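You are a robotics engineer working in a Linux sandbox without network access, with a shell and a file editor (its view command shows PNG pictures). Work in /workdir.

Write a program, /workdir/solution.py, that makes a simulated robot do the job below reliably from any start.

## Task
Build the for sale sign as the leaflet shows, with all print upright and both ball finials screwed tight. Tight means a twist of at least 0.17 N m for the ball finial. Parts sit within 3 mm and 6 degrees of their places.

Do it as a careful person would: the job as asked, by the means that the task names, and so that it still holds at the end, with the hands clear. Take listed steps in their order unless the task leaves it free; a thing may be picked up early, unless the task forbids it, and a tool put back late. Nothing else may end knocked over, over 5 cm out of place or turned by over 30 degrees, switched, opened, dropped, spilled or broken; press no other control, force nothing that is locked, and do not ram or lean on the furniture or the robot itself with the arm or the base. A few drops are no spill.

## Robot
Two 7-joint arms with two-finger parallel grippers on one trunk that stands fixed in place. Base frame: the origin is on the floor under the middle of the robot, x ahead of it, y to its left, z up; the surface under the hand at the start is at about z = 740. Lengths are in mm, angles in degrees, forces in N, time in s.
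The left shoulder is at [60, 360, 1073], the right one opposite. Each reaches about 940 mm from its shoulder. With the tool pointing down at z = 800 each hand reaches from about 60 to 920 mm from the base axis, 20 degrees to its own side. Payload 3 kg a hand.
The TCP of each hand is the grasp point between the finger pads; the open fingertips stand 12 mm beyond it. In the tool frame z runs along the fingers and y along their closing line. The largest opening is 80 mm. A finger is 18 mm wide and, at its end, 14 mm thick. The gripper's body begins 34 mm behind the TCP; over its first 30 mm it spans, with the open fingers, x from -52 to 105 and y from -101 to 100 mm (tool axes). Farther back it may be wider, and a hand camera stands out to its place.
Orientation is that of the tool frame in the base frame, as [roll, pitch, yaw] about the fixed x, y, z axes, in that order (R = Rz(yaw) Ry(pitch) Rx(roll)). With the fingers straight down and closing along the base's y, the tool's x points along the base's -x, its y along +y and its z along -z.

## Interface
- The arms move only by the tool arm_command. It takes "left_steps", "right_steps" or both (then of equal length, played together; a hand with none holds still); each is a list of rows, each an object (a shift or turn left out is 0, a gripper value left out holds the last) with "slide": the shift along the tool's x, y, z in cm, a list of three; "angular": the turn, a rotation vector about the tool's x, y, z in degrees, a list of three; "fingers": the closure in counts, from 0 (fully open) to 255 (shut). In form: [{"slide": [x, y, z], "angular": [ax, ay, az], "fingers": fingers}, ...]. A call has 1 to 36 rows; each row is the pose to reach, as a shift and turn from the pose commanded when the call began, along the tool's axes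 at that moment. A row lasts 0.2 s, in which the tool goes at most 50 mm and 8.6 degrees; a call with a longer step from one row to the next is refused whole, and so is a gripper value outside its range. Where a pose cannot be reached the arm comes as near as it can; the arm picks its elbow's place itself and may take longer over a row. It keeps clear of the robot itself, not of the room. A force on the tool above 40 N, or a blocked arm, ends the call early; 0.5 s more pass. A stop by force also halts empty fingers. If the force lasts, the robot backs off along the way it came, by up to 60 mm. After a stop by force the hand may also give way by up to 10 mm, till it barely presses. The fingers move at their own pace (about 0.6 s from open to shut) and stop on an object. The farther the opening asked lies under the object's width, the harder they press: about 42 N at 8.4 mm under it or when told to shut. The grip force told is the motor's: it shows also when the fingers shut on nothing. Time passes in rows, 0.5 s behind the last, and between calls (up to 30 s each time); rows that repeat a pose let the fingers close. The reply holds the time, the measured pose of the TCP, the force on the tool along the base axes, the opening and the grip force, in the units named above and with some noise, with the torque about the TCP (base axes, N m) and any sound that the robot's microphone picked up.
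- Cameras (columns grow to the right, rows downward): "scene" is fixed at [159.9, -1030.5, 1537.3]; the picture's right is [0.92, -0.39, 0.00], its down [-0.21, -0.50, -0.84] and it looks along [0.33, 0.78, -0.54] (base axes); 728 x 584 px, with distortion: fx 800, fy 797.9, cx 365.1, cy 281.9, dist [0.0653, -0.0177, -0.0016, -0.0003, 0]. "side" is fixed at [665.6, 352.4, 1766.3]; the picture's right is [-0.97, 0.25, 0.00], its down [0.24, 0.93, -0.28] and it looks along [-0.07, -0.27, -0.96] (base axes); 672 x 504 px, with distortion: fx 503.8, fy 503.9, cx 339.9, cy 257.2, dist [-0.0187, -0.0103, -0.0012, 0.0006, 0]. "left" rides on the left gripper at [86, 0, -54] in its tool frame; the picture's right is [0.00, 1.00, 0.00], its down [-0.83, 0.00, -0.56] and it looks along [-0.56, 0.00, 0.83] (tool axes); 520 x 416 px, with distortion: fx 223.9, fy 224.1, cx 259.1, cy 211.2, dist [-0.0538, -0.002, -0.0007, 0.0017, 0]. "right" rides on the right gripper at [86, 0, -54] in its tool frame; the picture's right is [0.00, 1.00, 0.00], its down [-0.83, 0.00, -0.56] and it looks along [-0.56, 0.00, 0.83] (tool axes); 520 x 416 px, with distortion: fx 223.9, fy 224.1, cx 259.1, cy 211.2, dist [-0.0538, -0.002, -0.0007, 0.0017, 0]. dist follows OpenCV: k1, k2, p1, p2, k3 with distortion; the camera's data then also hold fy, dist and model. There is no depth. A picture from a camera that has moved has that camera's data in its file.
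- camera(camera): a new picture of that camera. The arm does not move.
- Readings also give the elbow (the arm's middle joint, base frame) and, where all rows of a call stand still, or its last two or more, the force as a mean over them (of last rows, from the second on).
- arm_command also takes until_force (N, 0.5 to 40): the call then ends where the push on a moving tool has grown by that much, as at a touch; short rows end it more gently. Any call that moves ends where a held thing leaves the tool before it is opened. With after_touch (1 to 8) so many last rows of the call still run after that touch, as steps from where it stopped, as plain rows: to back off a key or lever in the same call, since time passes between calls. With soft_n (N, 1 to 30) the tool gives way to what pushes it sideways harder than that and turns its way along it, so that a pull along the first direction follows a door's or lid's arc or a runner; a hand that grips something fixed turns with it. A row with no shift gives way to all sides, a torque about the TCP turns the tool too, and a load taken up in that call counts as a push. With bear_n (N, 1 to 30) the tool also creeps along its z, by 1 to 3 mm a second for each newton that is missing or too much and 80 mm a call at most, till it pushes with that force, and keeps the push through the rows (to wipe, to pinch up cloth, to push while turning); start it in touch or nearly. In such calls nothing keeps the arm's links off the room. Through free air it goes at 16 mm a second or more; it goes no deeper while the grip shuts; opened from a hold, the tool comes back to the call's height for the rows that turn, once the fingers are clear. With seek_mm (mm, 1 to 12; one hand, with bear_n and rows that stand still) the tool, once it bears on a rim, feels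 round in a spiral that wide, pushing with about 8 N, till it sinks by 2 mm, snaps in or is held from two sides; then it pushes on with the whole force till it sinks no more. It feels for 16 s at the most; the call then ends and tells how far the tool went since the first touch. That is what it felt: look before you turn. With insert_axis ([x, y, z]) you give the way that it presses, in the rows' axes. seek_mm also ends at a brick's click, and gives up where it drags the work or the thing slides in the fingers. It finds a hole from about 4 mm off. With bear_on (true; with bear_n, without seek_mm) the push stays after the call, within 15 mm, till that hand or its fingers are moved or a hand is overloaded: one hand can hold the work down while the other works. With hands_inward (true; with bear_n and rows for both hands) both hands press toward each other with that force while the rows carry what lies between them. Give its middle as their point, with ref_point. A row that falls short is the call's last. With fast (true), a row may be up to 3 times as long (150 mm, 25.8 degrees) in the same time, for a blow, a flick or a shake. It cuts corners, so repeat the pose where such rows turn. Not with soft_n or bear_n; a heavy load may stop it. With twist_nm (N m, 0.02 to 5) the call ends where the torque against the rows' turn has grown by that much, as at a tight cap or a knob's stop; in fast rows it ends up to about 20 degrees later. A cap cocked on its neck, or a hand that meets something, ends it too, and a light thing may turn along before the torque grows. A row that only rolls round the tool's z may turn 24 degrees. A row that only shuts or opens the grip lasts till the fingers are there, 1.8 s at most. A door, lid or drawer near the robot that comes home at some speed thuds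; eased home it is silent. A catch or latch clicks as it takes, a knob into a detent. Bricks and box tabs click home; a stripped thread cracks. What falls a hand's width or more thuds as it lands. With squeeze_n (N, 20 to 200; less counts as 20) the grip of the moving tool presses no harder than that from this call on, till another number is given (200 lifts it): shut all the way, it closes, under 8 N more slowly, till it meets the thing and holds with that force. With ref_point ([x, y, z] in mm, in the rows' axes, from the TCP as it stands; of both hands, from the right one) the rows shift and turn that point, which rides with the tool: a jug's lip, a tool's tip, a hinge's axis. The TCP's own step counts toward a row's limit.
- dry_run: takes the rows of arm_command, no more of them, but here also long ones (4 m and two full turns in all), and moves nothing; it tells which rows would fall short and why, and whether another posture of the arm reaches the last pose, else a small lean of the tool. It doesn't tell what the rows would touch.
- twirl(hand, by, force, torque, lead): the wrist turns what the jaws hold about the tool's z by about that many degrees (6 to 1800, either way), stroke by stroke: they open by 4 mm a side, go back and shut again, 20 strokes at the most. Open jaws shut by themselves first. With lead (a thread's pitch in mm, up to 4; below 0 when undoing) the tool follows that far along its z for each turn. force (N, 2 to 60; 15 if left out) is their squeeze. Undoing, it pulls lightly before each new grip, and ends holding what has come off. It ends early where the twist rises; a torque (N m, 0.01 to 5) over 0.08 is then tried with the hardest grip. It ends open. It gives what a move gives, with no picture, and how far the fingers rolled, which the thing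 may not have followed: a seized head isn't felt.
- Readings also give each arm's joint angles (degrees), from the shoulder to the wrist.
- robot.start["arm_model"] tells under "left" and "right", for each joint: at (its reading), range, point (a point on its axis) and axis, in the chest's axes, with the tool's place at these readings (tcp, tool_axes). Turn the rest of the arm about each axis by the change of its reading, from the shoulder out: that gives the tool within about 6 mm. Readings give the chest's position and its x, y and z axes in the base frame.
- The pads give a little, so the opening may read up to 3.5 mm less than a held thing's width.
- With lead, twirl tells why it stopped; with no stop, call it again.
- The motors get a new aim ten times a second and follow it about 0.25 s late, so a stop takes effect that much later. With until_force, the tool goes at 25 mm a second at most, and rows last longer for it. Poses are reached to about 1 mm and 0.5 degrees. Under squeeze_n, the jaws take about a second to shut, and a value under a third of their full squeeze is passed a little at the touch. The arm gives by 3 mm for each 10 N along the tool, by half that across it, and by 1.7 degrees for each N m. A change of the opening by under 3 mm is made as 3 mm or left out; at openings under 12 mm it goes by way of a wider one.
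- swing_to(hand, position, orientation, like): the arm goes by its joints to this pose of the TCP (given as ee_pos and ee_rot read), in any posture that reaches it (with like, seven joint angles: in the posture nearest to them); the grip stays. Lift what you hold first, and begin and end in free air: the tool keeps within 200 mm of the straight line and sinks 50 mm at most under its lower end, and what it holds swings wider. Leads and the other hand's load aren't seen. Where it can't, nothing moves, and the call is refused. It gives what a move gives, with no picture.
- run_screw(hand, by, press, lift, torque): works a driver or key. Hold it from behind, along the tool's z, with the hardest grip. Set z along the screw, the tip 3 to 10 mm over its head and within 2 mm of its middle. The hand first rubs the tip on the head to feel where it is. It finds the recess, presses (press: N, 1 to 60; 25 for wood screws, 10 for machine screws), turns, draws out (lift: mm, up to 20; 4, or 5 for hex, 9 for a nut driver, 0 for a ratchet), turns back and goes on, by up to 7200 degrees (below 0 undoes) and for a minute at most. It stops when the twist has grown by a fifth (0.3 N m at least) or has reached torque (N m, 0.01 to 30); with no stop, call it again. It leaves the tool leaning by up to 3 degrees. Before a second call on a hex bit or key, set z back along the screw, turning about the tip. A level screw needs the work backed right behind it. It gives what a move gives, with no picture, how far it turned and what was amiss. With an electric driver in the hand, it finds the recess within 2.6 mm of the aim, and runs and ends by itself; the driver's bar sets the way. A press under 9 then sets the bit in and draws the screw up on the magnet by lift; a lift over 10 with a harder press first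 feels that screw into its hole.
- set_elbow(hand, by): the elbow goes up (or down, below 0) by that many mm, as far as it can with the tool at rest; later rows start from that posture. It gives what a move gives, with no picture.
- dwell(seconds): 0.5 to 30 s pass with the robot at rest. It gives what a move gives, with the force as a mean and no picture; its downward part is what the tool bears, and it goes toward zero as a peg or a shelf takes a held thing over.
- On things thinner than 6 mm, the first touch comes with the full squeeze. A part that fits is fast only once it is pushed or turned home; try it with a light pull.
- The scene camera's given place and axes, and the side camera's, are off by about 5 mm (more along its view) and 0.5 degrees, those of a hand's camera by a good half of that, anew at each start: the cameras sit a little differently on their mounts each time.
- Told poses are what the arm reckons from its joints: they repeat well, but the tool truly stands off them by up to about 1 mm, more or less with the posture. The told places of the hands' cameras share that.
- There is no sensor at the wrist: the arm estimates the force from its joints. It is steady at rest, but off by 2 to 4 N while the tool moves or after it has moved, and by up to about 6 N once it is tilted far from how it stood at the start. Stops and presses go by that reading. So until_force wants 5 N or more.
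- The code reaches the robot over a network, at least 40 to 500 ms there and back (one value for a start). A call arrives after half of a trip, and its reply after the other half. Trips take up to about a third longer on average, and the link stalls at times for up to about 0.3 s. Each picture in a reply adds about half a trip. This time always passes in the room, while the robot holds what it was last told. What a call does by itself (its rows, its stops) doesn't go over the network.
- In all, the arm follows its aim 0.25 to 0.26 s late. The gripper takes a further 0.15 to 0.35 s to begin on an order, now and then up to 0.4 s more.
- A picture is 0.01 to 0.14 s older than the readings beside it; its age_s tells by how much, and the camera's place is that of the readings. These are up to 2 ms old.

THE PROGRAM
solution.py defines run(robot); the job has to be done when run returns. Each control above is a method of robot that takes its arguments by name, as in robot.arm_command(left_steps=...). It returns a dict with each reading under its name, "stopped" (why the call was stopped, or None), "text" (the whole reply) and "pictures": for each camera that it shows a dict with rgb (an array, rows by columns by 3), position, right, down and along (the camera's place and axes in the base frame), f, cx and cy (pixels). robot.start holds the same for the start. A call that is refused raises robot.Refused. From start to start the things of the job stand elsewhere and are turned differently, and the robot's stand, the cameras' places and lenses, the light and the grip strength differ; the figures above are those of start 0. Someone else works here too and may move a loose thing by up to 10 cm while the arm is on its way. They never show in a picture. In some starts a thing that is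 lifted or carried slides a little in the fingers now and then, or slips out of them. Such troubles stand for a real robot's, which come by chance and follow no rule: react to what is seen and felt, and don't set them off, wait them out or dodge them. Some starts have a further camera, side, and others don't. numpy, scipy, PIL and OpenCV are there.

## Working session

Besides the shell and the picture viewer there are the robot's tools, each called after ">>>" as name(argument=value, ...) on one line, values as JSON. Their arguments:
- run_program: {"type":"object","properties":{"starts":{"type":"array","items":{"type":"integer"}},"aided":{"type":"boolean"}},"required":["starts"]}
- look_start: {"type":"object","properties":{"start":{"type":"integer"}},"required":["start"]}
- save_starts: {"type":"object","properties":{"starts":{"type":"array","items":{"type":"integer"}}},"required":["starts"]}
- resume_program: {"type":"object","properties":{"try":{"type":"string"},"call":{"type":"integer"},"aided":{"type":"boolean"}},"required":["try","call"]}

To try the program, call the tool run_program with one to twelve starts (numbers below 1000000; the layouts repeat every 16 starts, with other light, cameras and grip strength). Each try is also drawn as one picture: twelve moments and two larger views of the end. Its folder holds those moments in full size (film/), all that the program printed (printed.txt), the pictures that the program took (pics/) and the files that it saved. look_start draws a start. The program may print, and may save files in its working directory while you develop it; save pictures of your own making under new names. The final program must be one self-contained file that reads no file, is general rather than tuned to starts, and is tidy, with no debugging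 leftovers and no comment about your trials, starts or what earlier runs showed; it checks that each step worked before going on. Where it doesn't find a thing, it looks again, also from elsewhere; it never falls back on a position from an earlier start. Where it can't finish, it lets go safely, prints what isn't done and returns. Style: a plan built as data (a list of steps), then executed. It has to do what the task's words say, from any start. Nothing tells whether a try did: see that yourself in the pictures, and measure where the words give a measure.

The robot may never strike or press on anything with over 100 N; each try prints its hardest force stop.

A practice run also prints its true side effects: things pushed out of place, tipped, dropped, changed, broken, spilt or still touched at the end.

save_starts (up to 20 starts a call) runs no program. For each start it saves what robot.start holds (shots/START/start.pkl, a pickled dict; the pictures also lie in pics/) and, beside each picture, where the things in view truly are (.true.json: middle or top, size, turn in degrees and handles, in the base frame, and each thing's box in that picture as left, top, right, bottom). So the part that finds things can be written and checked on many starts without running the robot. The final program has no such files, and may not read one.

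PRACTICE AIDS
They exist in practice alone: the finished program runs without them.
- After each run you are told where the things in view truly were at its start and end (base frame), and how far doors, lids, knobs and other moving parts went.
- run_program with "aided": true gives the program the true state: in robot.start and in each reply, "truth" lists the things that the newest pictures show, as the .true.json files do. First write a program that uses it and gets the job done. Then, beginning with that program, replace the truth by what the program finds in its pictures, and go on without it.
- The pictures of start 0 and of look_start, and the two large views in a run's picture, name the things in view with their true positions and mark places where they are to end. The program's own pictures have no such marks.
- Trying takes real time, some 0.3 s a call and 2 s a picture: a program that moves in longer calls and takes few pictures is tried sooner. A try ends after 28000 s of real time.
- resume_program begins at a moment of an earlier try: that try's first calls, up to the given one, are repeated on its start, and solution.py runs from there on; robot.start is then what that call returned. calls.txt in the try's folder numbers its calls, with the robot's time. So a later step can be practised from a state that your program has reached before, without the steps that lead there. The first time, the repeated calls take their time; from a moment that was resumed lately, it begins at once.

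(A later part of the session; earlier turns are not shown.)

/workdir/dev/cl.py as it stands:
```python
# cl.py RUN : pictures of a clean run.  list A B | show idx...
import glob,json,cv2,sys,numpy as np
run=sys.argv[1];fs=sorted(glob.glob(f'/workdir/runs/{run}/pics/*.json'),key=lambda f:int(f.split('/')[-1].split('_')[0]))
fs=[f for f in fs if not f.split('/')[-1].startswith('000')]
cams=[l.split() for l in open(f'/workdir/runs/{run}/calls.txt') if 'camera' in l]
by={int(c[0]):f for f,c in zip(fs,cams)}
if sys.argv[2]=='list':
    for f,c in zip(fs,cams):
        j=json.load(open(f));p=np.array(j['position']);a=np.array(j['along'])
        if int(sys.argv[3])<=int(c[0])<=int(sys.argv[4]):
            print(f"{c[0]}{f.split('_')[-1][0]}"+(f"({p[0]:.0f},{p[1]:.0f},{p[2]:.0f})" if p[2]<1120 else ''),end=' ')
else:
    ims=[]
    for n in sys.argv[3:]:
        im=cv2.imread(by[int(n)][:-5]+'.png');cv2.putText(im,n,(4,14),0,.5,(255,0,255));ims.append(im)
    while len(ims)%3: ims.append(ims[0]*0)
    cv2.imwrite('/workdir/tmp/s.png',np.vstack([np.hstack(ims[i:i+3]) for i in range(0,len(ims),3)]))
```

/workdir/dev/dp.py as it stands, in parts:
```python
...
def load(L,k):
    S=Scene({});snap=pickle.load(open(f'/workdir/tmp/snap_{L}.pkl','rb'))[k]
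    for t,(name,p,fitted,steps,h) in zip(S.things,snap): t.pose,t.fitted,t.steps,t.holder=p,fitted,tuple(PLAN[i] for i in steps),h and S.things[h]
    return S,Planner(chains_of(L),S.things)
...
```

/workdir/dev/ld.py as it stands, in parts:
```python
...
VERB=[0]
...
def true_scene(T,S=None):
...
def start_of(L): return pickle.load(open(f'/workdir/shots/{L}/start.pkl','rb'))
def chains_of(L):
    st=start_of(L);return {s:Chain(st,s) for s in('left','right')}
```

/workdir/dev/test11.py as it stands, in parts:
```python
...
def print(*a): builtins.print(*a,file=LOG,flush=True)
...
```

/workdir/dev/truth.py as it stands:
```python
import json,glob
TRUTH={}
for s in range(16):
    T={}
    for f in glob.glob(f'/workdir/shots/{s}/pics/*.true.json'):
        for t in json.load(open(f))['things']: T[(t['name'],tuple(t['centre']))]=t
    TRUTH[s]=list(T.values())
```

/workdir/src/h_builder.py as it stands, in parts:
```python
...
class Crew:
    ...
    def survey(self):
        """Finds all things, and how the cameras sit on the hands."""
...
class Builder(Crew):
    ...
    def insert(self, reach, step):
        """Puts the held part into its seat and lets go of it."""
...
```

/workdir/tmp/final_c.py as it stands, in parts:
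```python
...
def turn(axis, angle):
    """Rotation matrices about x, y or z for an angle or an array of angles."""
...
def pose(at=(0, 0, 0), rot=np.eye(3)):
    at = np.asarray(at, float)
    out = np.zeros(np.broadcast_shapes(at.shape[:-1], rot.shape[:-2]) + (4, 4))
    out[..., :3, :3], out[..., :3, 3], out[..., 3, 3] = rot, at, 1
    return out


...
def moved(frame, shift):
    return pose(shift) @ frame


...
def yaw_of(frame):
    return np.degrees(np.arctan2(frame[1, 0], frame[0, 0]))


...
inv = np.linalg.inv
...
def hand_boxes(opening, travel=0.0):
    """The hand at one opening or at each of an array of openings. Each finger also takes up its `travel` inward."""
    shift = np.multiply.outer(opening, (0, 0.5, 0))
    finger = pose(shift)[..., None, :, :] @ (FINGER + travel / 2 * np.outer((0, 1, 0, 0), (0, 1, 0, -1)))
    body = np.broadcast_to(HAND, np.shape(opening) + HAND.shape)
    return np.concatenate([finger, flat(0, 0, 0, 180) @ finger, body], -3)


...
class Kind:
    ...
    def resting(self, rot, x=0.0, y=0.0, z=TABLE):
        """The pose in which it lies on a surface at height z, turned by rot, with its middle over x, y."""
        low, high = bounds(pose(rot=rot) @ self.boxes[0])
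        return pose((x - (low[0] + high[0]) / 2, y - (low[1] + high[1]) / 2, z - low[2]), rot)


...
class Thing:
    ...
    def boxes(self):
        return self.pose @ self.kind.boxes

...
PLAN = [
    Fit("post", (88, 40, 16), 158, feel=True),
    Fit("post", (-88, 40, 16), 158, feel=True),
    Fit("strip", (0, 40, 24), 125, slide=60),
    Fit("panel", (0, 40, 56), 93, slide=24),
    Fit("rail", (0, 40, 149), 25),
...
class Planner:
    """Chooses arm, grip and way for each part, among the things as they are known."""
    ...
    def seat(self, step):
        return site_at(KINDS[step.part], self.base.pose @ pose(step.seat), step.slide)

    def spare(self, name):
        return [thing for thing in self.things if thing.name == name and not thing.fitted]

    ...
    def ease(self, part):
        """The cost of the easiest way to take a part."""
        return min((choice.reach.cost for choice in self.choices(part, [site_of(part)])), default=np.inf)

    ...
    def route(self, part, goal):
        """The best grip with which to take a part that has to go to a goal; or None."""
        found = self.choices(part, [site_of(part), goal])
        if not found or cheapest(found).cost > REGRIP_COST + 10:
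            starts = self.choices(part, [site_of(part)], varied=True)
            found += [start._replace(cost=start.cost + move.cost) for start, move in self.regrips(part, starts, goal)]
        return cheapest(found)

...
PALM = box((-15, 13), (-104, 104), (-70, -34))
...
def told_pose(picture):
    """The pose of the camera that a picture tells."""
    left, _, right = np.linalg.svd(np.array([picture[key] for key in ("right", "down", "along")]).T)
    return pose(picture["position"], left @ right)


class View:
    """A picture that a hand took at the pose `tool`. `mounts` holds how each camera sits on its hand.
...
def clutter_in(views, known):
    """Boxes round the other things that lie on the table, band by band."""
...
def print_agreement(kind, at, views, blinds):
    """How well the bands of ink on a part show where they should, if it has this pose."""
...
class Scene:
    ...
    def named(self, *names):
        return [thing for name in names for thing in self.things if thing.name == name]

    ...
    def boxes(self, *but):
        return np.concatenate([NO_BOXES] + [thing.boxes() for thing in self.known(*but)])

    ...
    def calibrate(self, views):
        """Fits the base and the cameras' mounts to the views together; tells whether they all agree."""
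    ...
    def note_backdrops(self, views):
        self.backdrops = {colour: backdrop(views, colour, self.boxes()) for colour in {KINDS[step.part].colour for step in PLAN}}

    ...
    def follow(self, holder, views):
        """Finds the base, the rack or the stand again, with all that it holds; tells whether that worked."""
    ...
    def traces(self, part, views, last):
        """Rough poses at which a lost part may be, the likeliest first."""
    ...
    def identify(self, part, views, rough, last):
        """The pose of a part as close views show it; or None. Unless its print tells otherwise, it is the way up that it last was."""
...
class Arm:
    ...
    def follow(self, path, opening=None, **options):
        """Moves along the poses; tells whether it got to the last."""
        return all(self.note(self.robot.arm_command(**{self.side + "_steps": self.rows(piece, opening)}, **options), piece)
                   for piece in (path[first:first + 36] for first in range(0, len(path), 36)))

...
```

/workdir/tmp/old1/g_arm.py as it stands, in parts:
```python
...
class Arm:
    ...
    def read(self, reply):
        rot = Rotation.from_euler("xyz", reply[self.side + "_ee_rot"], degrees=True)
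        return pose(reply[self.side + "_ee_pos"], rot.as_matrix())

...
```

```bash
cd /workdir; python3 dev/cl.py 061_start216 show 265 304 308 312 468 484; cat src/f_scene.py; cat dev/ld.py
```

```text
# ---------------------------------------------------------------- what is where

GOOD = 0.5
FREE_PLAY = (4, 4, 4, 5, 5, 5)


def misfit(kind, at, seat):
    """How far a part's middle is from where it is when seated, and by what angle it is turned."""
    return min((apart(at @ kind.centre, seat @ spin @ kind.centre) for spin in kind.turns), key=lambda off: off[1])


def rolled(kind, at):
    """The same pose; a lying round part is counted as rolled so that its y is level."""
    lying = kind.round and abs(at[2, 2]) < 0.7
    return at @ pose(rot=turn("z", lying * np.degrees(np.arctan2(at[2, 1], at[2, 0]))))


def levelled(kind, at):
    """A pose, turned so that the face of the part that looks most nearly up is level."""
    rot = rolled(kind, at)[:3, :3]
    k = abs(rot[2]).argmax()
    up = rot[:, k] * np.sign(rot[2, k])
    return pose(at[:3, 3], spun(unit(np.cross(up, UP)) * np.degrees(np.arccos(min(up[2], 1)))) @ rot)


def squared(kind, grip):
    """A grip as flat pads make it: they close along an axis of the part, and it sits midway between them."""
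    k = abs(grip[:3, 1]).argmax()
    swing = np.cross(grip[:3, 1], np.eye(3)[k]) * np.sign(grip[k, 1])
    return pose(np.where(np.arange(3) == k, kind.centre[:3, 3], grip[:3, 3]), spun(np.degrees(swing)) @ grip[:3, :3])


def preferred(expected, rival):
    """The expected match, unless its rival fits clearly better."""
    better = rival.support > 1.1 * expected.support + 0.03 and rival.score() > 0.85 * expected.score()
    return rival if better else expected


class Scene:
    """What is known about the things on the table."""

    def __init__(self, mounts):
        self.things = [Thing(name, fitted=True) for name in ("base", "rod", "rod")]
        self.things += [Thing(name) for name in ["rack", "stand", "leaflet"] + [s.part for s in PLAN if isinstance(s, Fit)]]
        for thing in self.named(*KEPT):
            thing.holder = self.named(KEPT[thing.name][0])[0]
        self.base, self.mounts = self.things[0], mounts
        self.backdrops = {}     # for each colour of the parts, where else it shows

    def named(self, *names):
        return [thing for name in names for thing in self.things if thing.name == name]

    def known(self, *but):
        return [thing for thing in self.things if thing.pose is not None and thing not in but]

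    def boxes(self, *but):
        return np.concatenate([NO_BOXES] + [thing.boxes() for thing in self.known(*but)])

    def body(self, thing, at=None):
        return Body(thing.kind, thing.pose if at is None else at, self.boxes(thing))

    def match(self, thing, views, play, at=None, pivot=None):
        return Match([self.body(thing, at)], views, play, pivot)

    def parts(self):
        """The known parts, but for those that are built in for good."""
        return [thing for thing in self.known() if any(thing.name == step.part for step in PLAN)
                and not (thing.steps and self.covered(thing))]

    def group(self, holder):
        """The base, the rack or the stand, and all that it holds."""
        return [holder] + [thing for thing in self.known(holder) if thing.holder is holder or thing.fitted and holder.fitted]

    # ---- at the start

    def find(self, thing, views):
        """Looks for a thing that rests on the table in its usual way, and for all that it holds."""
        contents = [other for other in self.things if other.holder is thing]
        rot = {"finial": turn("y", 90), "leaflet": turn("x", LEAFLET_LEAN)}.get(thing.name, np.eye(3))
        for match in search(thing.kind, thing.kind.resting(rot), views, self.boxes()):
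            if match.score() > SEEN and clearance((match.pose @ thing.kind.boxes[:1])[None], self.boxes())[0] > -5:
                thing.pose = match.pose
                if sum(self.find_kept(one, views) - SEEN for one in contents) >= 0:
                    return
                for one in thing, *contents:
                    one.pose = None

    def find_kept(self, thing, views):
        """Puts a thing in that free place of its holder at which it is seen best; returns how well."""
        holder, foot = thing.holder, KEPT[thing.name][1]
        taken = [other.pose[:2, 3] for other in self.group(holder)[1:]]
        places = [holder.pose @ pose((x, y, foot)) for x, y in PLACES[holder.name]]
        places = [at for at in places if all(np.linalg.norm(at[:2, 3] - other) > 20 for other in taken)]
        scores = [self.match(thing, views, (2, 2, 0, 0, 0, 0), at).slide(axes=(0, 1)).score() for at in places]
        thing.pose = places[np.argmax(scores)]
        return max(scores)

    def survey(self, views, *names):
        """Looks for those of the named things that have not been found yet; returns what is still missing."""
        for thing in self.named(*names):
            if thing.pose is None:
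                self.find(thing, views)
        return [thing.name for thing in self.named(*names) if thing.pose is None]

    def calibrate(self, views):
        """Fits the base and the cameras' mounts to the views together; tells whether they all agree."""
        for side in {view.side for view in views}:
            self.mounts[side] = moved(self.mounts[side], mount_error([view for view in views if view.side == side]))
        match = self.match(self.base, views, (20, 20, 0, 0, 0, 20)).snap(self.mounts)
        self.base.pose = match.pose
        for rod, x in zip(self.named("rod"), RODS):
            rod.pose = match.pose @ pose((x, 40, 16))
        return match.agreement > 0.85

    def note_backdrops(self, views):
        self.backdrops = {colour: backdrop(views, colour, self.boxes()) for colour in {KINDS[step.part].colour for step in PLAN}}

    # ---- later on

    def follow(self, holder, views):
        """Finds the base, the rack or the stand again, with all that it holds; tells whether that worked."""
        group, last, matches = self.group(holder), holder.pose, []
        elsewhere = search(holder.kind, holder.kind.resting(np.eye(3)), views, self.boxes(*group))
        for guess in [last] + [match.pose @ spin for match in elsewhere for spin in holder.kind.turns]:
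            shift_along(self.things, holder, guess)
            matches.append(Match([self.body(thing) for thing in group], views, (12, 12, 0, 0, 0, 6)).slide().slide(0.25).snap())
        best = max(matches, key=lambda match: match.score() + 0.1 * (match is matches[0]))
        log('   follow',holder.name,[round(float(m.score()),2) for m in matches],round(best.agreement,2),(best.pose-last)[:2,3],round(wrapped(yaw_of(best.pose)-yaw_of(last))))  #DEV
        found = best.score() > SEEN and best.agreement > 0.6
        shift_along(self.things, holder, best.pose if found else last)
        return found

    def shows(self, thing, views):
        """Whether the views show a thing where it is known to be."""
        return self.match(thing, views, (3, 3, 0, 0, 0, 2)).slide().score() > SEEN

    def screened(self, part, at):
        """Whether another loose part lies so close over or beside a pose that it may hide a part there."""
        loose = [other.boxes() for other in self.parts() if other is not part and not (other.fitted or other.holder)]
        return clearance((at @ part.kind.boxes)[None], np.concatenate([NO_BOXES, *loose]), 30.0)[0] < 30

    def covered(self, part):
        """Whether a fitted part is screwed on, is guided all the way, or lies under a later one."""
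        later = [thing.boxes() for thing in self.known(part) if thing.steps and PLAN.index(thing.steps[0]) > PLAN.index(part.steps[0])]
        beneath = clearance(moved(part.boxes(), 6 * UP)[None], np.concatenate([NO_BOXES, *later]))[0] < -1
        return len(part.steps) > 1 or part.steps[0].depth > part.kind.size[2] or beneath

    def seats(self, part):
        """The steps that are still to be done with such a part, each with its seat."""
        return [(step, self.base.pose @ pose(step.seat)) for step in pending(self.things)
                if isinstance(step, Fit) and step.part == part.name]

    def anchor(self, view, focus):
        """Corrects a view's camera so that it agrees with the sign, most of all near some boxes; tells whether it does."""
        view.fix = np.eye(4)
        match = Match([self.body(thing) for thing in self.group(self.base)], [view], (2.5, 2.5, 2.5, 0.3, 0.3, 0.3),
                      pose(focus[0, :3, 3], view.camera()[:3, :3]), focus).slide(1.5, (0, 1)).snap()
        shift = carry(match.motion, focus[0, :3, 3]) - focus[0, :3, 3]
        log('   anchor',view.side,shift,'s',round(match.score(),2),round(match.agreement,2),round(match.support,2))  #DEV
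        if np.linalg.norm(shift) > 5 or match.score() < 2 * SEEN:
            return False
        view.fix = inv(match.motion)
        return True

    def align(self, views, focus):
        """Makes views agree with the sign, which is taken to stand where the last has it; tells whether any shows it."""
        if self.anchor(views[-1], focus):
            motion, spot = inv(views[-1].fix), focus[0, :3, 3]
            twist = np.r_[(carry(motion, spot) - spot)[:2], 0, 0, 0, yaw_of(motion)]
            shift_along(self.things, self.base, twisted(twist, pose(spot)) @ self.base.pose)
        return any([self.anchor(view, focus) for view in views])

    def sighted(self, part, views, tool):
        """How a hand that comes for a part has to shift sideways and turn; None if the part is not as it was known."""
        pivot = flat(*part.middle(), np.degrees(np.arctan2(-tool[0, 1], tool[1, 1])))
        twist = 0 if part.kind.round and abs(part.pose[2, 2]) > 0.9 else min(6, 200 / part.kind.size.max())
        near = self.match(part, views, (0, 3, 0, 0, 0, twist), pivot=pivot).slide(1.3, (1, 5)).snap()
        here = self.match(part, views[-1:], (1, 1, 0, 0, 0, 0), near.pose).snap().score()
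        others = [pivot @ flat(0, 0, 0, 180) @ inv(pivot) @ part.pose] * (part.name == "finial")
        others += [moved(part.pose, shift * part.pose[:3, 0]) for shift in np.arange(-3, 4) * 28 if abs(shift) < 0.6 * part.kind.size[0]]
        rivals = [self.match(part, views[-1:], (14, 14, 0, 0, 0, 2 * twist), at, pivot).slide().snap() for at in others]
        bar = max(rival.score() * (0.87 if apart(rival.pose, near.pose)[0] > 8 else 0.7) for rival in rivals)
        log('   sighted',(inv(pivot)@near.motion@pivot)[:2,3],round(yaw_of(near.motion),1),'s',round(near.score(),2),round(here,2),'bar',round(bar,2))  #DEV
        return near.motion if here > max(2 * SEEN, bar) else None

    def in_hand(self, part, views, tool, width):
        """The best match for a held part, which may have slid or turned between the fingers."""
        def fitted(angle, span):
            at = twisted(np.array([0, 0, 0, 0, angle, 0]), tool) @ guess
            match = self.match(part, views, (slip, 1.5, slip, wobble, slip, wobble), at, tool)
            return match.slide(1, (1,)).slide(span, (0, 2, 4)).slide(0.7, (1,)).slide(0.25, (0, 2, 4)).snap()
        guess = tool @ inv(squared(part.kind, inv(part.pose) @ tool)) if width < 10 else part.pose
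        facing = [view for view in views if abs(unit(view.eye() - part.middle()) @ tool[:3, 1]) > 0.2]
        edge_on = width < 10 and not self.match(part, facing, FREE_PLAY).outlines()
        slip, wobble = 0.1 if edge_on else 5, 2 if width > 30 else 0.5
        near, far = fitted(0, 0.3), fitted(0, 2)
        if not edge_on and (max(near.support, far.support) < GOOD or far.support > near.support + 0.1 or part.name == "finial"):
            turned = [fitted(angle, 2) for angle in (-12, 12, -25, 25, -40, 40, -55, 55, -70, 70)]
            far = max([far] + turned, key=lambda match: match.support * match.score())
        return preferred(near, far)

    def closely(self, part, views, at):
        """The best match for a part near a pose, free to shift and turn in every way."""
        match = self.match(part, views, FREE_PLAY, at, at @ part.kind.centre)
        return match.slide(2, (0, 2, 4)).slide(1, (1, 3, 5)).slide(0.5, (0, 1, 2)).snap()

    def seated(self, part, views, seat):
        """Whether the views show a part in a seat."""
        near = self.match(part, views, np.full(6, 0.6), seat, seat @ part.kind.centre).snap()
        match = preferred(near, self.closely(part, views, seat))
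        off, angle = misfit(part.kind, match.pose, seat)
        angle = np.degrees(np.arccos(match.pose[2, 2].clip(-1, 1))) if part.kind.round else angle
        log('   seated',part.name,(inv(seat@part.kind.centre)@match.pose@part.kind.centre)[:3,3],round(angle,1),'s',round(match.score(),2),round(match.agreement,2),'near',round(near.support,2),round(match.support,2))  #DEV
        return match.score() > SEEN and off < 2.4 and angle < 5 and self.proofread(part, views, seat) is None

    def proofread(self, part, views, at):
        """Adds what the ink shows to the trust in a part's pose. Once that is used up, returns the likelier way round."""
        own, *merits = (print_agreement(part.kind, way, views, self.boxes(part)) for way in [at, *at @ part.kind.mistakes])
        part.trust = min(part.trust + own - max(merits), TRUSTED)
        log('   print',part.name,round(1000*(own-max(merits))),round(1000*part.trust))  #DEV
        return at @ part.kind.mistakes[np.argmax(merits)] if part.trust < 0 else None

    def righted(self, part, views, at):
        """A part's measured pose, turned round if its ink says so."""
        rival = self.proofread(part, views, at)
        part.trust = max(abs(part.trust), TRUSTED / 16)
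        return at if rival is None else rival

    def clues(self, part, views):
        return [Clues(view, part.kind, self.known(part), self.backdrops[part.kind.colour]) for view in views]

    def traces(self, part, views, last):
        """Rough poses at which a lost part may be, the likeliest first."""
        clues = self.clues(part, views)
        found = [swarm(clues, part.kind, (last @ part.kind.centre)[:3, 3], [last])]
        found += [swarm(clues, part.kind, spot) for spot in likely_spots(clues, part.kind, np.r_[[TABLE_TOP], self.boxes(part)])]
        found.sort(key=lambda trace: -trace[1] / (1 + apart(trace[0], last)[0] / 800))
        log('   traces',part.name,[((at@part.kind.centre)[:3,3],round(float(share),2)) for at,share in found])  #DEV
        middles = np.array([(at @ part.kind.centre)[:3, 3] for at, _ in found])
        return [at for k, (at, share) in enumerate(found)
                if share > 0.08 and (np.linalg.norm(middles[:k] - middles[k], axis=1) > 15).all()]

    def merit(self, part, match):
        """How credible a match for a loose part is, by the pictures and by what bears the part."""
        kind, at = part.kind, match.pose
        borne = clearance((at @ kind.boxes)[None], np.r_[[TABLE_TOP], self.boxes(part)])[0] < 2.5
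        plain = apart(rolled(kind, at), levelled(kind, at))[1] < 3
        tip = Match([Body(kind.tip, at, self.boxes(part))], match.views, np.zeros(6)).score() if kind.tip else 0
        return (match.score() * match.agreement + tip / 2) * (0.7 + 0.2 * borne + 0.1 * (borne and plain))

    def identify(self, part, views, rough, last):
        """The pose of a part as close views show it; or None. Unless its print tells otherwise, it is the way up that it last was."""
        kind = part.kind
        better, share = swarm(self.clues(part, views), kind, (rough @ kind.centre)[:3, 3], [rough])
        spins = [spin for spin in BOX_TURNS if abs(abs(spin) @ kind.size - kind.size).max() < 11]
        shapes = {tuple(abs(spin) @ kind.size) + (spin[2, 2] * kind.round,): spin for spin in spins}
        guesses = [at @ kind.centre @ pose(rot=spin) @ inv(kind.centre) for at in (better, rough) for spin in shapes.values()]
        matches = [self.closely(part, views, at) for at in guesses]
        for at in guesses:
            rest = kind.resting(levelled(kind, at)[:3, :3], *(at @ kind.centre)[:2, 3])
            matches.append(self.match(part, views, (10, 10, 0, 0, 0, 10), rest).slide().slide(0.3).snap())
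        match = max(matches, key=lambda match: self.merit(part, match))
        log('   identify',part.name,round(float(share),2),[(round(m.score(),2),round(self.merit(part,m),2)) for m in matches])  #DEV
        if share < 0.1 or match.score() < CLEARLY_SEEN:
            return None
        spins = np.array([np.eye(3)] + [spin for spin in spins if abs(abs(spin) @ kind.size - kind.size).max() < 5 and kind.ink])
        found = min(match.pose @ kind.centre @ pose(rot=spins) @ inv(kind.centre), key=lambda at: apart(at, last)[1])
        part.trust *= apart(found, last)[1] < 30
        return self.settled(part, views, self.righted(part, views, found))

    def settled(self, part, views, at):
        """A measured pose, made exact if the part rests plainly on the table or on top of the base or a holder."""
        kind, level = part.kind, levelled(part.kind, at)
        for height in (0, 20, 24, 28):
            rest = kind.resting(level[:3, :3], *(at @ kind.centre)[:2, 3], TABLE + height)
            off = abs(carry(rest @ kind.boxes[0], CORNERS) - carry(rolled(kind, at) @ kind.boxes[0], CORNERS))[:, 2].max()
            if off < (3.5 if height == 0 else 1.9):
                return self.match(part, views, (2, 2, 0, 0, 0, 3), rest).snap().pose
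        return rolled(kind, at)
import os;os.environ.setdefault('OMP_NUM_THREADS','1')
import sys,pickle,glob,time;sys.path.insert(0,'/workdir/dev')
for f in sorted(glob.glob('/workdir/src/*.py')): exec(compile(open(f).read(),f,'exec'))
from truth import TRUTH
np.set_printoptions(suppress=True,precision=1,linewidth=200)
VERB=[0]
def log(*a):
    if VERB[0]: print(*a,flush=True)
def compare(*a): pass
NAMES={'sign base':'base','phone strip':'strip','for sale panel':'panel','open house plate':'plate','green feature tile':'green tile','teal feature tile':'teal tile','orange feature tile':'orange tile','grooved post':'post','top rail':'rail','card holder':'holder','business card pack':'pack','desk pen':'pen','ball finial':'finial'}
def true_scene(T,S=None):
    S=S or Scene({})
    for t in T:
        if t['name'] not in NAMES: continue
        n=NAMES[t['name']];k=KINDS[n];x,y,z=t['centre'];th=next(m for m in S.named(n) if m.pose is None)
        if n=='finial' and t['tilt']>45: th.pose=k.resting(turn('z',t['yaw'])@turn('y',90),x,y)
        elif n=='pen': th.pose=flat(x,y,t['foot_top_z'][0]+31,t['yaw'])
        else: th.pose=flat(x,y,TABLE if n in('base','rail','holder','pack') and t['foot_top_z'][0]<742 else t['foot_top_z'][0],t['yaw'])
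    g=lambda n:[t for t in S.named(n) if t.pose is not None]
    if g('strip') and g('panel'):
        a,b=g('strip')[0].pose[:3,3],g('panel')[0].pose[:3,3];S.named('rack')[0].pose=flat(*(a-(b-a)/2)[:2],TABLE,yaw_of(g('strip')[0].pose))
    if g('pen') and g('post'): S.named('stand')[0].pose=flat(*g('pen')[0].pose[:2,3],TABLE,yaw_of(g('post')[0].pose))
    for rod,x in zip(S.named('rod'),RODS): rod.pose=S.base.pose@pose((x,40,16))
    return S
def start_of(L): return pickle.load(open(f'/workdir/shots/{L}/start.pkl','rb'))
def chains_of(L):
    st=start_of(L);return {s:Chain(st,s) for s in('left','right')}
```

View /workdir/tmp/s.png

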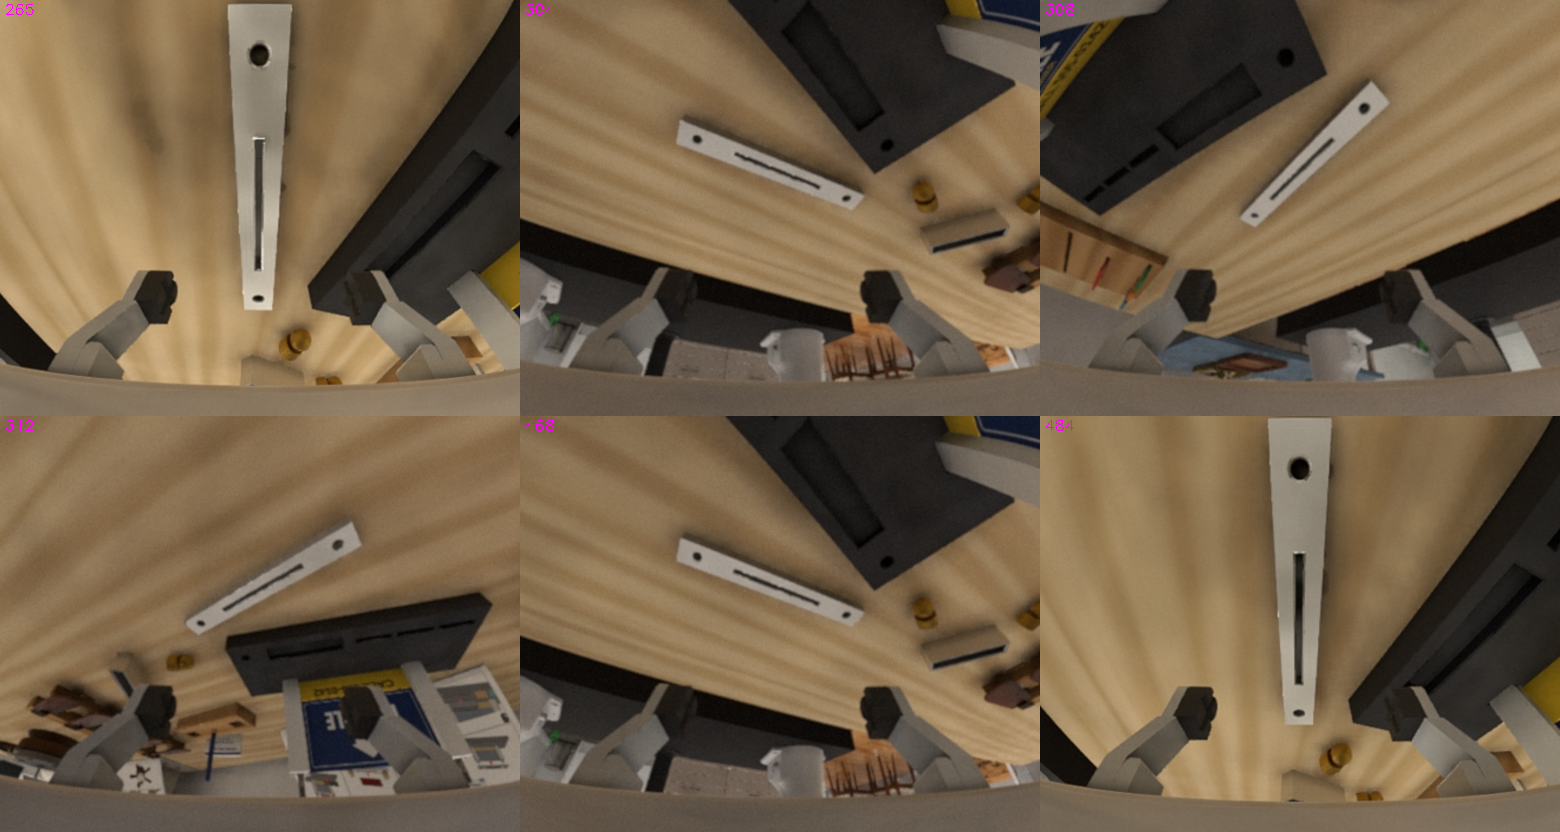

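```bash
cd /workdir; cat src/e_views.py; cat runs/061_start216/pics/$(ls runs/061_start216/pics | grep json | sed -n 60p); grep -n "def print_agreement" -A24 src/f_finding.py; python3 - <<'E'
import sys;sys.path.insert(0,'/workdir/dev')
from truth import TRUTH
for t in TRUTH[8]: print(t['name'],t['centre'],t['yaw'])
E
```

```text
# ---------------------------------------------------------------- pictures

PALM = box((-15, 13), (-104, 104), (-70, -34))
PAD_CORNER = (9.0, 48.75, -4.8)        # of an open finger, on the camera's side
TABLE_SPOTS = np.array(list(itertools.product(range(330, 900, 8), range(-560, 560, 8), [TABLE])))

# A colour is a range in each of four tones. These are logarithms, measured against the table top.
Colour = namedtuple("Colour", "red blue light cool", defaults=[(-9, 9)] * 4)
COLOURS = {
    "foreign": Colour(red=(0.06, 9)),
    "wood": Colour(red=(0.05, 0.21), blue=(-0.3, -0.06), light=(-1.2, 9)),
    "black": Colour(red=(-0.28, -0.03), blue=(0.12, 0.4), light=(-9, -0.55)),
    "grey": Colour(red=(-0.22, 0.0), blue=(0.03, 0.38), light=(-1.2, 0.25), cool=(0.2, 9)),
    "white": Colour(red=(-0.22, 0.0), blue=(0.02, 0.38), light=(-0.5, 9), cool=(0.13, 9)),
    "navy": Colour(red=(-0.62, 0.02), blue=(0.36, 9), light=(-9, 0)),
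    "red": Colour(red=(0.36, 9), blue=(-0.2, 0.3)),
    "green": Colour(red=(-9, -0.2), blue=(-0.4, 0.08)),
    "teal": Colour(red=(-9, -0.32), blue=(0.1, 0.5)),
    "yellow": Colour(red=(-0.05, 0.16), blue=(-9, -0.4)),
    "gold": Colour(red=(0.02, 0.26), blue=(-1.1, -0.33), light=(-1.4, 9)),
    "orange": Colour(red=(0.22, 0.55), blue=(-9, -0.22)),
}
PRINTED = ("navy", "red", "green", "teal", "yellow", "orange")     # gaps in these are letters and lines
SOFTNESS = Colour(0.05, 0.05, 0.2, 0.06)


def told_pose(picture):
    """The pose of the camera that a picture tells."""
    left, _, right = np.linalg.svd(np.array([picture[key] for key in ("right", "down", "along")]).T)
    return pose(picture["position"], left @ right)


class View:
    """A picture that a hand took at the pose `tool`. `mounts` holds how each camera sits on its hand.

    The arms' own boxes, `blinds`, are left out. Colours are measured against the table top
    between the `known` things, or, where too little of it is seen, against `table_tone`.
    """

    def __init__(self, picture, side, tool, mounts, blinds, known=NO_BOXES, table_tone=None):
        self.side, self.tool, self.mounts, self.blinds, self.fix = side, tool, mounts, blinds, np.eye(4)
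        self.focal = np.array([picture["f"], picture.get("fy", picture["f"])])
        self.centre = np.array([picture["cx"], picture["cy"]])
        self.lens = np.array(picture.get("dist", np.zeros(5)), float)
        self.rgb = cv2.GaussianBlur(picture["rgb"].astype(np.float32), (0, 0), 0.6)
        self.free = 1 - cv2.dilate(self.cover(blinds), np.ones((7, 7)))
        red, green, blue = np.moveaxis(np.log(self.rgb + 8), -1, 0)
        tones = np.dstack([red - green, blue - green, (red + green + blue) / 3, blue - red])
        spots = self.project(TABLE_SPOTS)
        spots = spots[self.sees(spots) & (self.sample(self.cover(known), spots) == 0)]
        self.table_tone = np.median(self.sample(tones, spots), 0) if len(spots) > 150 or table_tone is None else table_tone
        self.tones = tones - self.table_tone
        self.light = np.ascontiguousarray(self.tones[..., 2])
        self.tones[..., 1] -= 0.2 * self.light.clip(0, 0.35)
        self.tones[..., 3] -= 0.25 * self.light.clip(-0.3, 0.35)
        self.maps = {}

    def camera(self):
        return self.fix @ self.tool @ self.mounts[self.side]

    def eye(self):
        return self.camera()[:3, 3]

    def rays(self, step):
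        """The lines of sight of every step-th pixel."""
        rows, columns = np.mgrid[step // 2:self.rgb.shape[0]:step, step // 2:self.rgb.shape[1]:step]
        bent = (np.dstack([columns, rows]) - self.centre) / self.focal
        straight = cv2.undistortPoints(bent.reshape(-1, 1, 2), np.eye(3), self.lens).reshape(bent.shape)
        return unit(np.dstack([straight, np.ones(rows.shape)])) @ self.camera()[:3, :3].T

    def project(self, points):
        """Pixels of points, also well outside the picture."""
        local = (points - self.eye()) @ self.camera()[:3, :3]
        x, y = np.moveaxis(local[..., :2] / np.maximum(local[..., 2:], 1e-3), -1, 0)
        k1, k2, p1, p2, k3 = self.lens
        r2 = np.minimum(x * x + y * y, 3.0)
        gain = 1 + r2 * (k1 + r2 * (k2 + r2 * k3))
        near = r2 < 3
        bent = np.stack([x * gain + near * (2 * p1 * x * y + p2 * (r2 + 2 * x * x)),
                         y * gain + near * (2 * p2 * x * y + p1 * (r2 + 2 * y * y))], -1)
        return np.clip(bent * self.focal + self.centre, -5000, 5000)

    def sample(self, image, pixels, smooth=cv2.INTER_LINEAR):
        """Values of an image at pixels; 0 outside of it."""
        rows = pixels.reshape(-1, 2).astype(np.float32)
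        rows = np.pad(rows, ((0, -len(rows) % 512 or 512), (0, 0))).reshape(-1, 512, 2)
        values = cv2.remap(image, rows, None, smooth).reshape(-1, *image.shape[2:])
        return values[:pixels.size // 2].reshape(pixels.shape[:-1] + image.shape[2:])

    def sees(self, pixels):
        return self.sample(self.free, pixels, cv2.INTER_NEAREST) > 0

    def frames(self, pixels):
        return ((pixels > 4) & (pixels < np.array(self.rgb.shape[1::-1]) - 5)).all(-1)

    def colour(self, name):
        """How much each pixel is of a colour, from 0 to 1."""
        if name not in self.maps:
            low, high = np.array(COLOURS[name], np.float32).T
            inside = np.minimum(self.tones - low, high - self.tones) / np.float32(SOFTNESS)
            tint = (inside.min(-1) / 2 + 0.5).clip(0, 1)
            self.maps[name] = cv2.morphologyEx(tint, cv2.MORPH_CLOSE, np.ones((5, 5))) if name in PRINTED else tint
        return self.maps[name]

    def cover(self, boxes):
        """The pixels that boxes take up."""
        mask = np.zeros(self.rgb.shape[:2], np.uint8)
        for one in boxes:
            corners = carry(one, CORNERS)
            points = corners[:, None] + np.linspace(0, 0.5, 5)[:, None, None, None] * (corners - corners[:, None])
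            points = points[(points - self.eye()) @ self.camera()[:3, 2] > 5]
            if len(points):
                cv2.fillConvexPoly(mask, cv2.convexHull(self.project(points).round().astype(np.int32)), 1)
        return mask


def mount_error(views):
    """By how much a camera sits off its mount, told by where it sees the rims of the open fingers' black pads."""
    along = np.linspace(2.5, 13, 8)[:, None]
    rim = np.vstack([along * (0, 0, 1), along * (-1, 0, 0)]) + PAD_CORNER
    finger, pad = (np.vstack([rim + (0, off, 0), (rim + (0, off, 0)) * (1, -1, 1)]) for off in (0.7, -0.7))
    grid = np.array(list(itertools.product(np.linspace(-1, 1, 15), repeat=3))) * (7, 7, 12)
    grid, best = grid @ views[0].mounts[views[0].side][:3, :3].T, np.zeros(3)
    for span in (1, 0.25, 0.06):
        shifts, score = best + span * grid, 0.0
        for view in views:
            light, dark = (view.sample(view.rgb.mean(-1), view.project(carry(view.tool, points - shifts[:, None])))
                           for points in (finger, pad))
            score += ((light - dark) / (light + dark + 20)).sum(1)
        best = shifts[score.argmax()]
    return best
{"position": [698.6, -162.2, 997.1], "right": [-0.9648, 0.263, -0.0021], "down": [0.186, 0.6879, 0.7015], "along": [0.1859, 0.6765, -0.7127], "f": 223.9, "cx": 259.1, "cy": 211.2, "fy": 224.1, "dist": [-0.0538, -0.002, -0.0007, 0.0017, 0], "model": "radial", "age_s": 0.098}353:def print_agreement(kind, at, views, blinds):
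354-    """How well the bands of ink on a part show where they should, if it has this pose."""
355-    total = 0.0
356-    for face, sense, view in itertools.product({ink.face for ink in kind.ink}, (1, -1), views):
357-        k = "xyz".index(face)
358-        across, along = {"x": (1, 2), "y": (0, 2), "z": (0, 1)}[face]
359-        low, high = bounds(kind.boxes[0])
360-        lines = [[high[i] if sense > 0 else low[i]] if i == k else np.arange(low[i] + 1.5, high[i] - 1.4) for i in range(3)]
361-        own = np.stack(np.meshgrid(*lines), -1).reshape(-1, 3)
362-        points = carry(at, own)
363-        sight = view.eye() - points.mean(0)
364-        facing = sense * unit(sight) @ at[:3, k]
365-        shown = view.sees(view.project(points)) & ~hidden(view.eye(), points + 2 * sense * at[:3, k], blinds)
366-        if facing > 0.3 and shown.mean() > 0.3 and (face, sense) != ("z", -1):
367-            shade = sum(ink.shade * (abs(own[:, across]) < ink.length / 2) * (own[:, along] > ink.low) * (own[:, along] < ink.high)
368-                        for ink in kind.ink if ink.face == face)
369-            shade = 0.6 * (shade[shown] - shade[shown].mean())
370-            seen = view.sample(view.light, view.project(points[shown]))
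371-            total += facing * (250 / np.linalg.norm(sight)) ** 2 * shade @ (seen - shade / 2) / len(own)
372-    return total
373-
374-
sign base [716.0, 53.0, 827.0] -106.0
phone strip [720.0, 388.0, 762.0] -87.0
for sale panel [780.0, 391.0, 792.0] -87.0
open house plate [661.0, 385.0, 765.0] -87.0
green feature tile [603.0, 323.0, 769.0] -87.0
teal feature tile [598.0, 443.0, 769.0] -87.0
orange feature tile [601.0, 383.0, 769.0] -87.0
grooved post [813.0, -201.0, 816.0] -88.0
grooved post [817.0, -321.0, 816.0] -88.0
top rail [558.0, 0.0, 747.0] -85.0
card holder [603.0, -271.0, 757.0] 145.0
business card pack [913.0, -308.0, 765.0] 66.0
desk pen [815.0, -261.0, 806.0] -88.0
ball finial [615.0, -170.0, 752.0] 64.0
ball finial [692.0, -306.0, 752.0] 15.0
fan blade [580.0, -488.0, 766.0] 90.0
```

```bash
cd /workdir; cat > tmp/r216.py <<'E'
exec(open('/workdir/dev/ld.py').read())
import json
VERB[0]=1
run='061_start216';fs=sorted(glob.glob(f'/workdir/runs/{run}/pics/*.json'),key=lambda f:int(f.split('/')[-1].split('_')[0]))
first={f.split('_')[-1][:-5]:f for f in fs if f.split('/')[-1].startswith('000')}
fs=[f for f in fs if not f.split('/')[-1].startswith('000')]
cams=[l.split() for l in open(f'/workdir/runs/{run}/calls.txt') if 'camera' in l]
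by={int(c[0]):f for f,c in zip(fs,cams)}
st=start_of(8)
def tool0(side): return pose(st[side+'_ee_pos'],Rotation.from_euler('xyz',st[side+'_ee_rot'],degrees=True).as_matrix())
told={s:inv(tool0(s))@told_pose(st['pictures'][s]) for s in('left','right')}
S=true_scene(TRUTH[8]);S.mounts=dict(told);P=Planner(chains_of(8),S.things)
for step in PLAN[:4]:
    p=P.spare(step.part)[0];p.pose,p.fitted,p.steps,p.holder=S.base.pose@pose(step.seat),True,(step,),None
def view(n):
    j=json.load(open(by[n]));j['rgb']=cv2.imread(by[n][:-5]+'.png')[...,::-1];side=by[n].split('_')[-1][:-5]
    tool=told_pose(j)@inv(told[side])
    return View(j,side,tool,S.mounts,np.concatenate([(tool@hand_boxes(80))[:6],[tool@PALM]]),S.boxes())
sv=[view(n) for n in(276,278,280,282,284,286,290,292,294,296,298,300)]
print(S.calibrate(sv),S.base.pose[:3,3],yaw_of(S.base.pose));S.note_backdrops(sv)
rail=S.named('rail')[0];true=rail.pose
for ns in ((304,308,312),(345,349,353),(386,390,394),(427,431,435),(468,472,476)):
    vs=[view(n) for n in ns];rail.pose=None;rail.trust=0.01
    at=S.identify(rail,vs,true,true);print(ns,at[:3,3],at[:3,2].round(2),rail.trust,[round(1000*print_agreement(rail.kind,w,vs,S.boxes(rail))) for w in (at,at@rail.kind.mistakes[0])])
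for name,at in(('up',true),('down',true@rail.kind.mistakes[0]),('side',rail.kind.resting(true[:3,:3]@turn('x',90),*true[:2,3]))):
    rail.pose=at;t=time.time();c=P.route(rail,P.seat(PLAN[4]));print(name,c and (c.cost,c.side),P.ease(rail),time.time()-t)
E
python3 tmp/r216.py
```

```text
True [717.5  52.3 740. ] -105.73490526047829
   identify rail 0.97 [(np.float64(0.79), np.float64(0.78)), (np.float64(0.79), np.float64(0.78)), (np.float64(0.74), np.float64(0.48)), (np.float64(0.74), np.float64(0.48))]
   print rail 31 41
(304, 308, 312) [558.2  -1.  740. ] [-0. -0.  1.] 0.041340847477904896 [26, 0]
   identify rail 0.97 [(np.float64(0.81), np.float64(0.77)), (np.float64(0.81), np.float64(0.77)), (np.float64(0.77), np.float64(0.54)), (np.float64(0.78), np.float64(0.55))]
   print rail 35 45
(345, 349, 353) [558.1  -1.1 740. ] [-0. -0.  1.] 0.045018897315266884 [31, 0]
   identify rail 0.98 [(np.float64(0.79), np.float64(0.77)), (np.float64(0.79), np.float64(0.76)), (np.float64(0.73), np.float64(0.48)), (np.float64(0.73), np.float64(0.48))]
   print rail 31 41
(386, 390, 394) [558.1  -1.  740. ] [0. 0. 1.] 0.041085540063077554 [26, 0]
   identify rail 0.97 [(np.float64(0.8), np.float64(0.76)), (np.float64(0.8), np.float64(0.76)), (np.float64(0.76), np.float64(0.5)), (np.float64(0.76), np.float64(0.5))]
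   print rail 30 40
(427, 431, 435) [558.1  -1.1 740. ] [-0. -0.  1.] 0.03997739522726515 [25, 0]
   identify rail 0.97 [(np.float64(0.79), np.float64(0.76)), (np.float64(0.79), np.float64(0.76)), (np.float64(0.74), np.float64(0.47)), (np.float64(0.74), np.float64(0.47))]
   print rail 32 42
(468, 472, 476) [558.2  -0.8 740. ] [0. 0. 1.] 0.0419337173153707 [27, 0]
up (np.float64(0.9987176838076919), 'left') 0.16685226263494687 0.5781371593475342
down (np.float64(31.238913395744934), 'left') 0.16685226263494685 1.4191153049468994
side (np.float64(34.21016476146286), 'right') 0.00018559596828017093 1.6135821342468262
```

```bash
cd /workdir; python3 - <<'E'
s=open('tmp/r216.py').read()
s=s[:s.index("sv=[view")]+'''
surv=sorted(by)[:18];print(surv)
for p in S.things:
    p.keep=p.pose
S0=true_scene(TRUTH[8]);S0.mounts=S.mounts
Sx,S=S,S0
sv=[view(n) for n in surv]
print(S.calibrate(sv),S.survey(sv,'leaflet'));P.clutter=clutter_in(sv,S.boxes());S.note_backdrops(sv);Sx.backdrops=S.backdrops;Sx.named('leaflet')[0].pose=S.named('leaflet')[0].pose;S=Sx
print(len(P.clutter))
rail=S.named('rail')[0];true=rail.pose;last=moved(true,(0,0,15))
for k,ns in enumerate(((304,308,312),(345,349,353),(386,390,394),(427,431,435),(468,472,476))):
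    rail.pose=None;rail.trust=0.01
    sv=[view(n+41*k) for n in(276,278,280,282,284,286,290,292,294,296,298,300)]
    for h in S.named('base','rack','stand'): S.follow(h,sv)
    rough=S.traces(rail,sv,last)[0];print('rough',rough[:3,3],rough[:3,2].round(2))
    vs=[view(n) for n in ns]
    at=S.identify(rail,vs,rough,last);rail.pose=last=at;c=P.route(rail,P.seat(PLAN[4]))
    print(ns,at[:3,3],at[:3,2].round(2),rail.trust,c and (c.cost,c.side),P.ease(rail))
'''
open('tmp/r216b.py','w').write(s)
E
python3 tmp/r216b.py 2>&1 | sed 's/np.float64//g'
```

```text
[6, 8, 10, 12, 14, 16, 20, 22, 24, 26, 28, 30, 33, 37, 41, 46, 50, 54]
True []
7
   follow base [0.6, 0.62, 0.16, 0.12, 0.08, 0.07, 0.09, 0.07, 0.05] 0.88 [ 1.1 -0.5] 0
   follow rack [0.78, 0.5, 0.77, 0.16, 0.23, 0.11, 0.13, 0.11, 0.1] 0.83 [ 2.  -0.7] 0
   follow stand [0.59, 0.59, 0.59, 0.22, 0.22, 0.2, 0.2, 0.1, 0.1] 0.89 [ 0.9 -0.9] 0
   traces rail [(array([558.9,  -0.5, 752. ]), 0.91), (array([559.1,  -1.3, 752.8]), 0.91), (array([559.3,  -0.8, 753.3]), 0.89), (array([1062.1,  232.9,  840.2]), 0.01)]
rough [557.7  -0.7 758.9] [ 0.2  0.  -1. ]
   identify rail 0.98 [((0.86), (0.73)), ((0.86), (0.72)), ((0.68), (0.64)), ((0.68), (0.64))]
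   print rail -4 -4
(304, 308, 312) [552.2  -1.6 756.3] [ 0.6  0.1 -0.8] 0.003661880901230604 None inf
   follow base [0.63, 0.63, 0.17, 0.15, 0.12, 0.08, 0.08, 0.07, 0.05] 0.9 [0.2 0. ] 0
   follow rack [0.77, 0.49, 0.77, 0.15, 0.23, 0.12, 0.1, 0.11, 0.12] 0.81 [0.2 0.1] 0
   follow stand [0.59, 0.59, 0.59, 0.22, 0.22, 0.2, 0.2, 0.09, 0.09] 0.89 [-0.1  0.3] 0
   traces rail [(array([559.2,  -1. , 752.6]), 0.91), (array([560.7,  -0.7, 750. ]), 0.91), (array([559.6,  -1.1, 753.5]), 0.88), (array([1059.5,  235.5,  841.5]), 0.01)]
rough [560.4  -0.8 745.7] [-0.2 -0.   1. ]
   identify rail 0.96 [((0.81), (0.74)), ((0.81), (0.74)), ((0.8), (0.69)), ((0.8), (0.69))]
   print rail -35 -35
(345, 349, 353) [557.7  -0.9 740. ] [0. 0. 1.] 0.03477141583088164 ((0.9981850739077951), 'left') 0.16697070387219143
   follow base [0.62, 0.63, 0.19, 0.1, 0.12, 0.08, 0.07, 0.08, 0.05] 0.86 [-0.4  0. ] 0
   follow rack [0.76, 0.48, 0.75, 0.16, 0.22, 0.11, 0.09, 0.11, 0.12] 0.77 [ 0.1 -0. ] 0
   follow stand [0.6, 0.6, 0.6, 0.24, 0.24, 0.19, 0.19, 0.21, 0.2] 0.92 [-0.2  0.3] 0
   traces rail [(array([559. ,  -0.5, 752.7]), 0.91), (array([559.2,   0.1, 752.7]), 0.88), (array([559.4,   0.2, 752.7]), 0.88), (array([1060.1,  252.2,  845.5]), 0.01)]
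rough [560.3  -0.3 745.8] [-0.2 -0.   1. ]
   identify rail 0.98 [((0.86), (0.59)), ((0.79), (0.75)), ((0.69), (0.64)), ((0.78), (0.61))]
   print rail 31 41
(386, 390, 394) [557.7  -1.2 740. ] [-0. -0.  1.] 0.04075185950262599 ((0.9978702068287538), 'left') 0.16671136530076175
   follow base [0.64, 0.64, 0.14, 0.11, 0.12, 0.08, 0.08, 0.08, 0.05] 0.91 [0.1 0. ] 0
   follow rack [0.76, 0.48, 0.76, 0.15, 0.22, 0.12, 0.1, 0.11, 0.12] 0.8 [-0.3 -0.2] 0
   follow stand [0.59, 0.59, 0.59, 0.23, 0.23, 0.2, 0.2, 0.1, 0.1] 0.91 [0.  0.1] 0
   traces rail [(array([558.7,  -0.8, 752.6]), 0.91), (array([559.3,  -2.2, 751.6]), 0.9), (array([559.1,  -1. , 752.8]), 0.88), (array([1061.1,  229. ,  840.8]), 0.01)]
rough [560.1  -0.6 745.8] [-0.2 -0.   1. ]
   identify rail 0.97 [((0.8), (0.74)), ((0.8), (0.74)), ((0.78), (0.64)), ((0.78), (0.65))]
   print rail 30 40
(427, 431, 435) [557.8  -0.9 740. ] [0. 0. 1.] 0.040125818773986396 ((0.9981609533401239), 'left') 0.16696305570250022
   follow base [0.63, 0.63, 0.17, 0.15, 0.12, 0.08, 0.08, 0.07, 0.05] 0.91 [ 0.1 -0. ] 0
   follow rack [0.77, 0.48, 0.76, 0.15, 0.22, 0.11, 0.12, 0.11, 0.09] 0.8 [0.4 0.1] 0
   follow stand [0.59, 0.59, 0.59, 0.22, 0.22, 0.2, 0.2, 0.1, 0.1] 0.92 [ 0.  -0.4] 0
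   traces rail [(array([559.1,  -0.8, 752.9]), 0.92), (array([559.1,  -1.5, 753.4]), 0.91), (array([559.1,  -0.5, 753.2]), 0.89), (array([1077.1,  261.5,  845.8]), 0.01)]
rough [560.3  -0.7 746. ] [-0.2 -0.   1. ]
   identify rail 0.97 [((0.87), (0.65)), ((0.8), (0.74)), ((0.68), (0.63)), ((0.78), (0.63))]
   print rail 32 42
(468, 472, 476) [557.8  -1.1 740. ] [0. 0. 1.] 0.04161397373976977 ((0.9984717892981779), 'left') 0.16679874453939947
```

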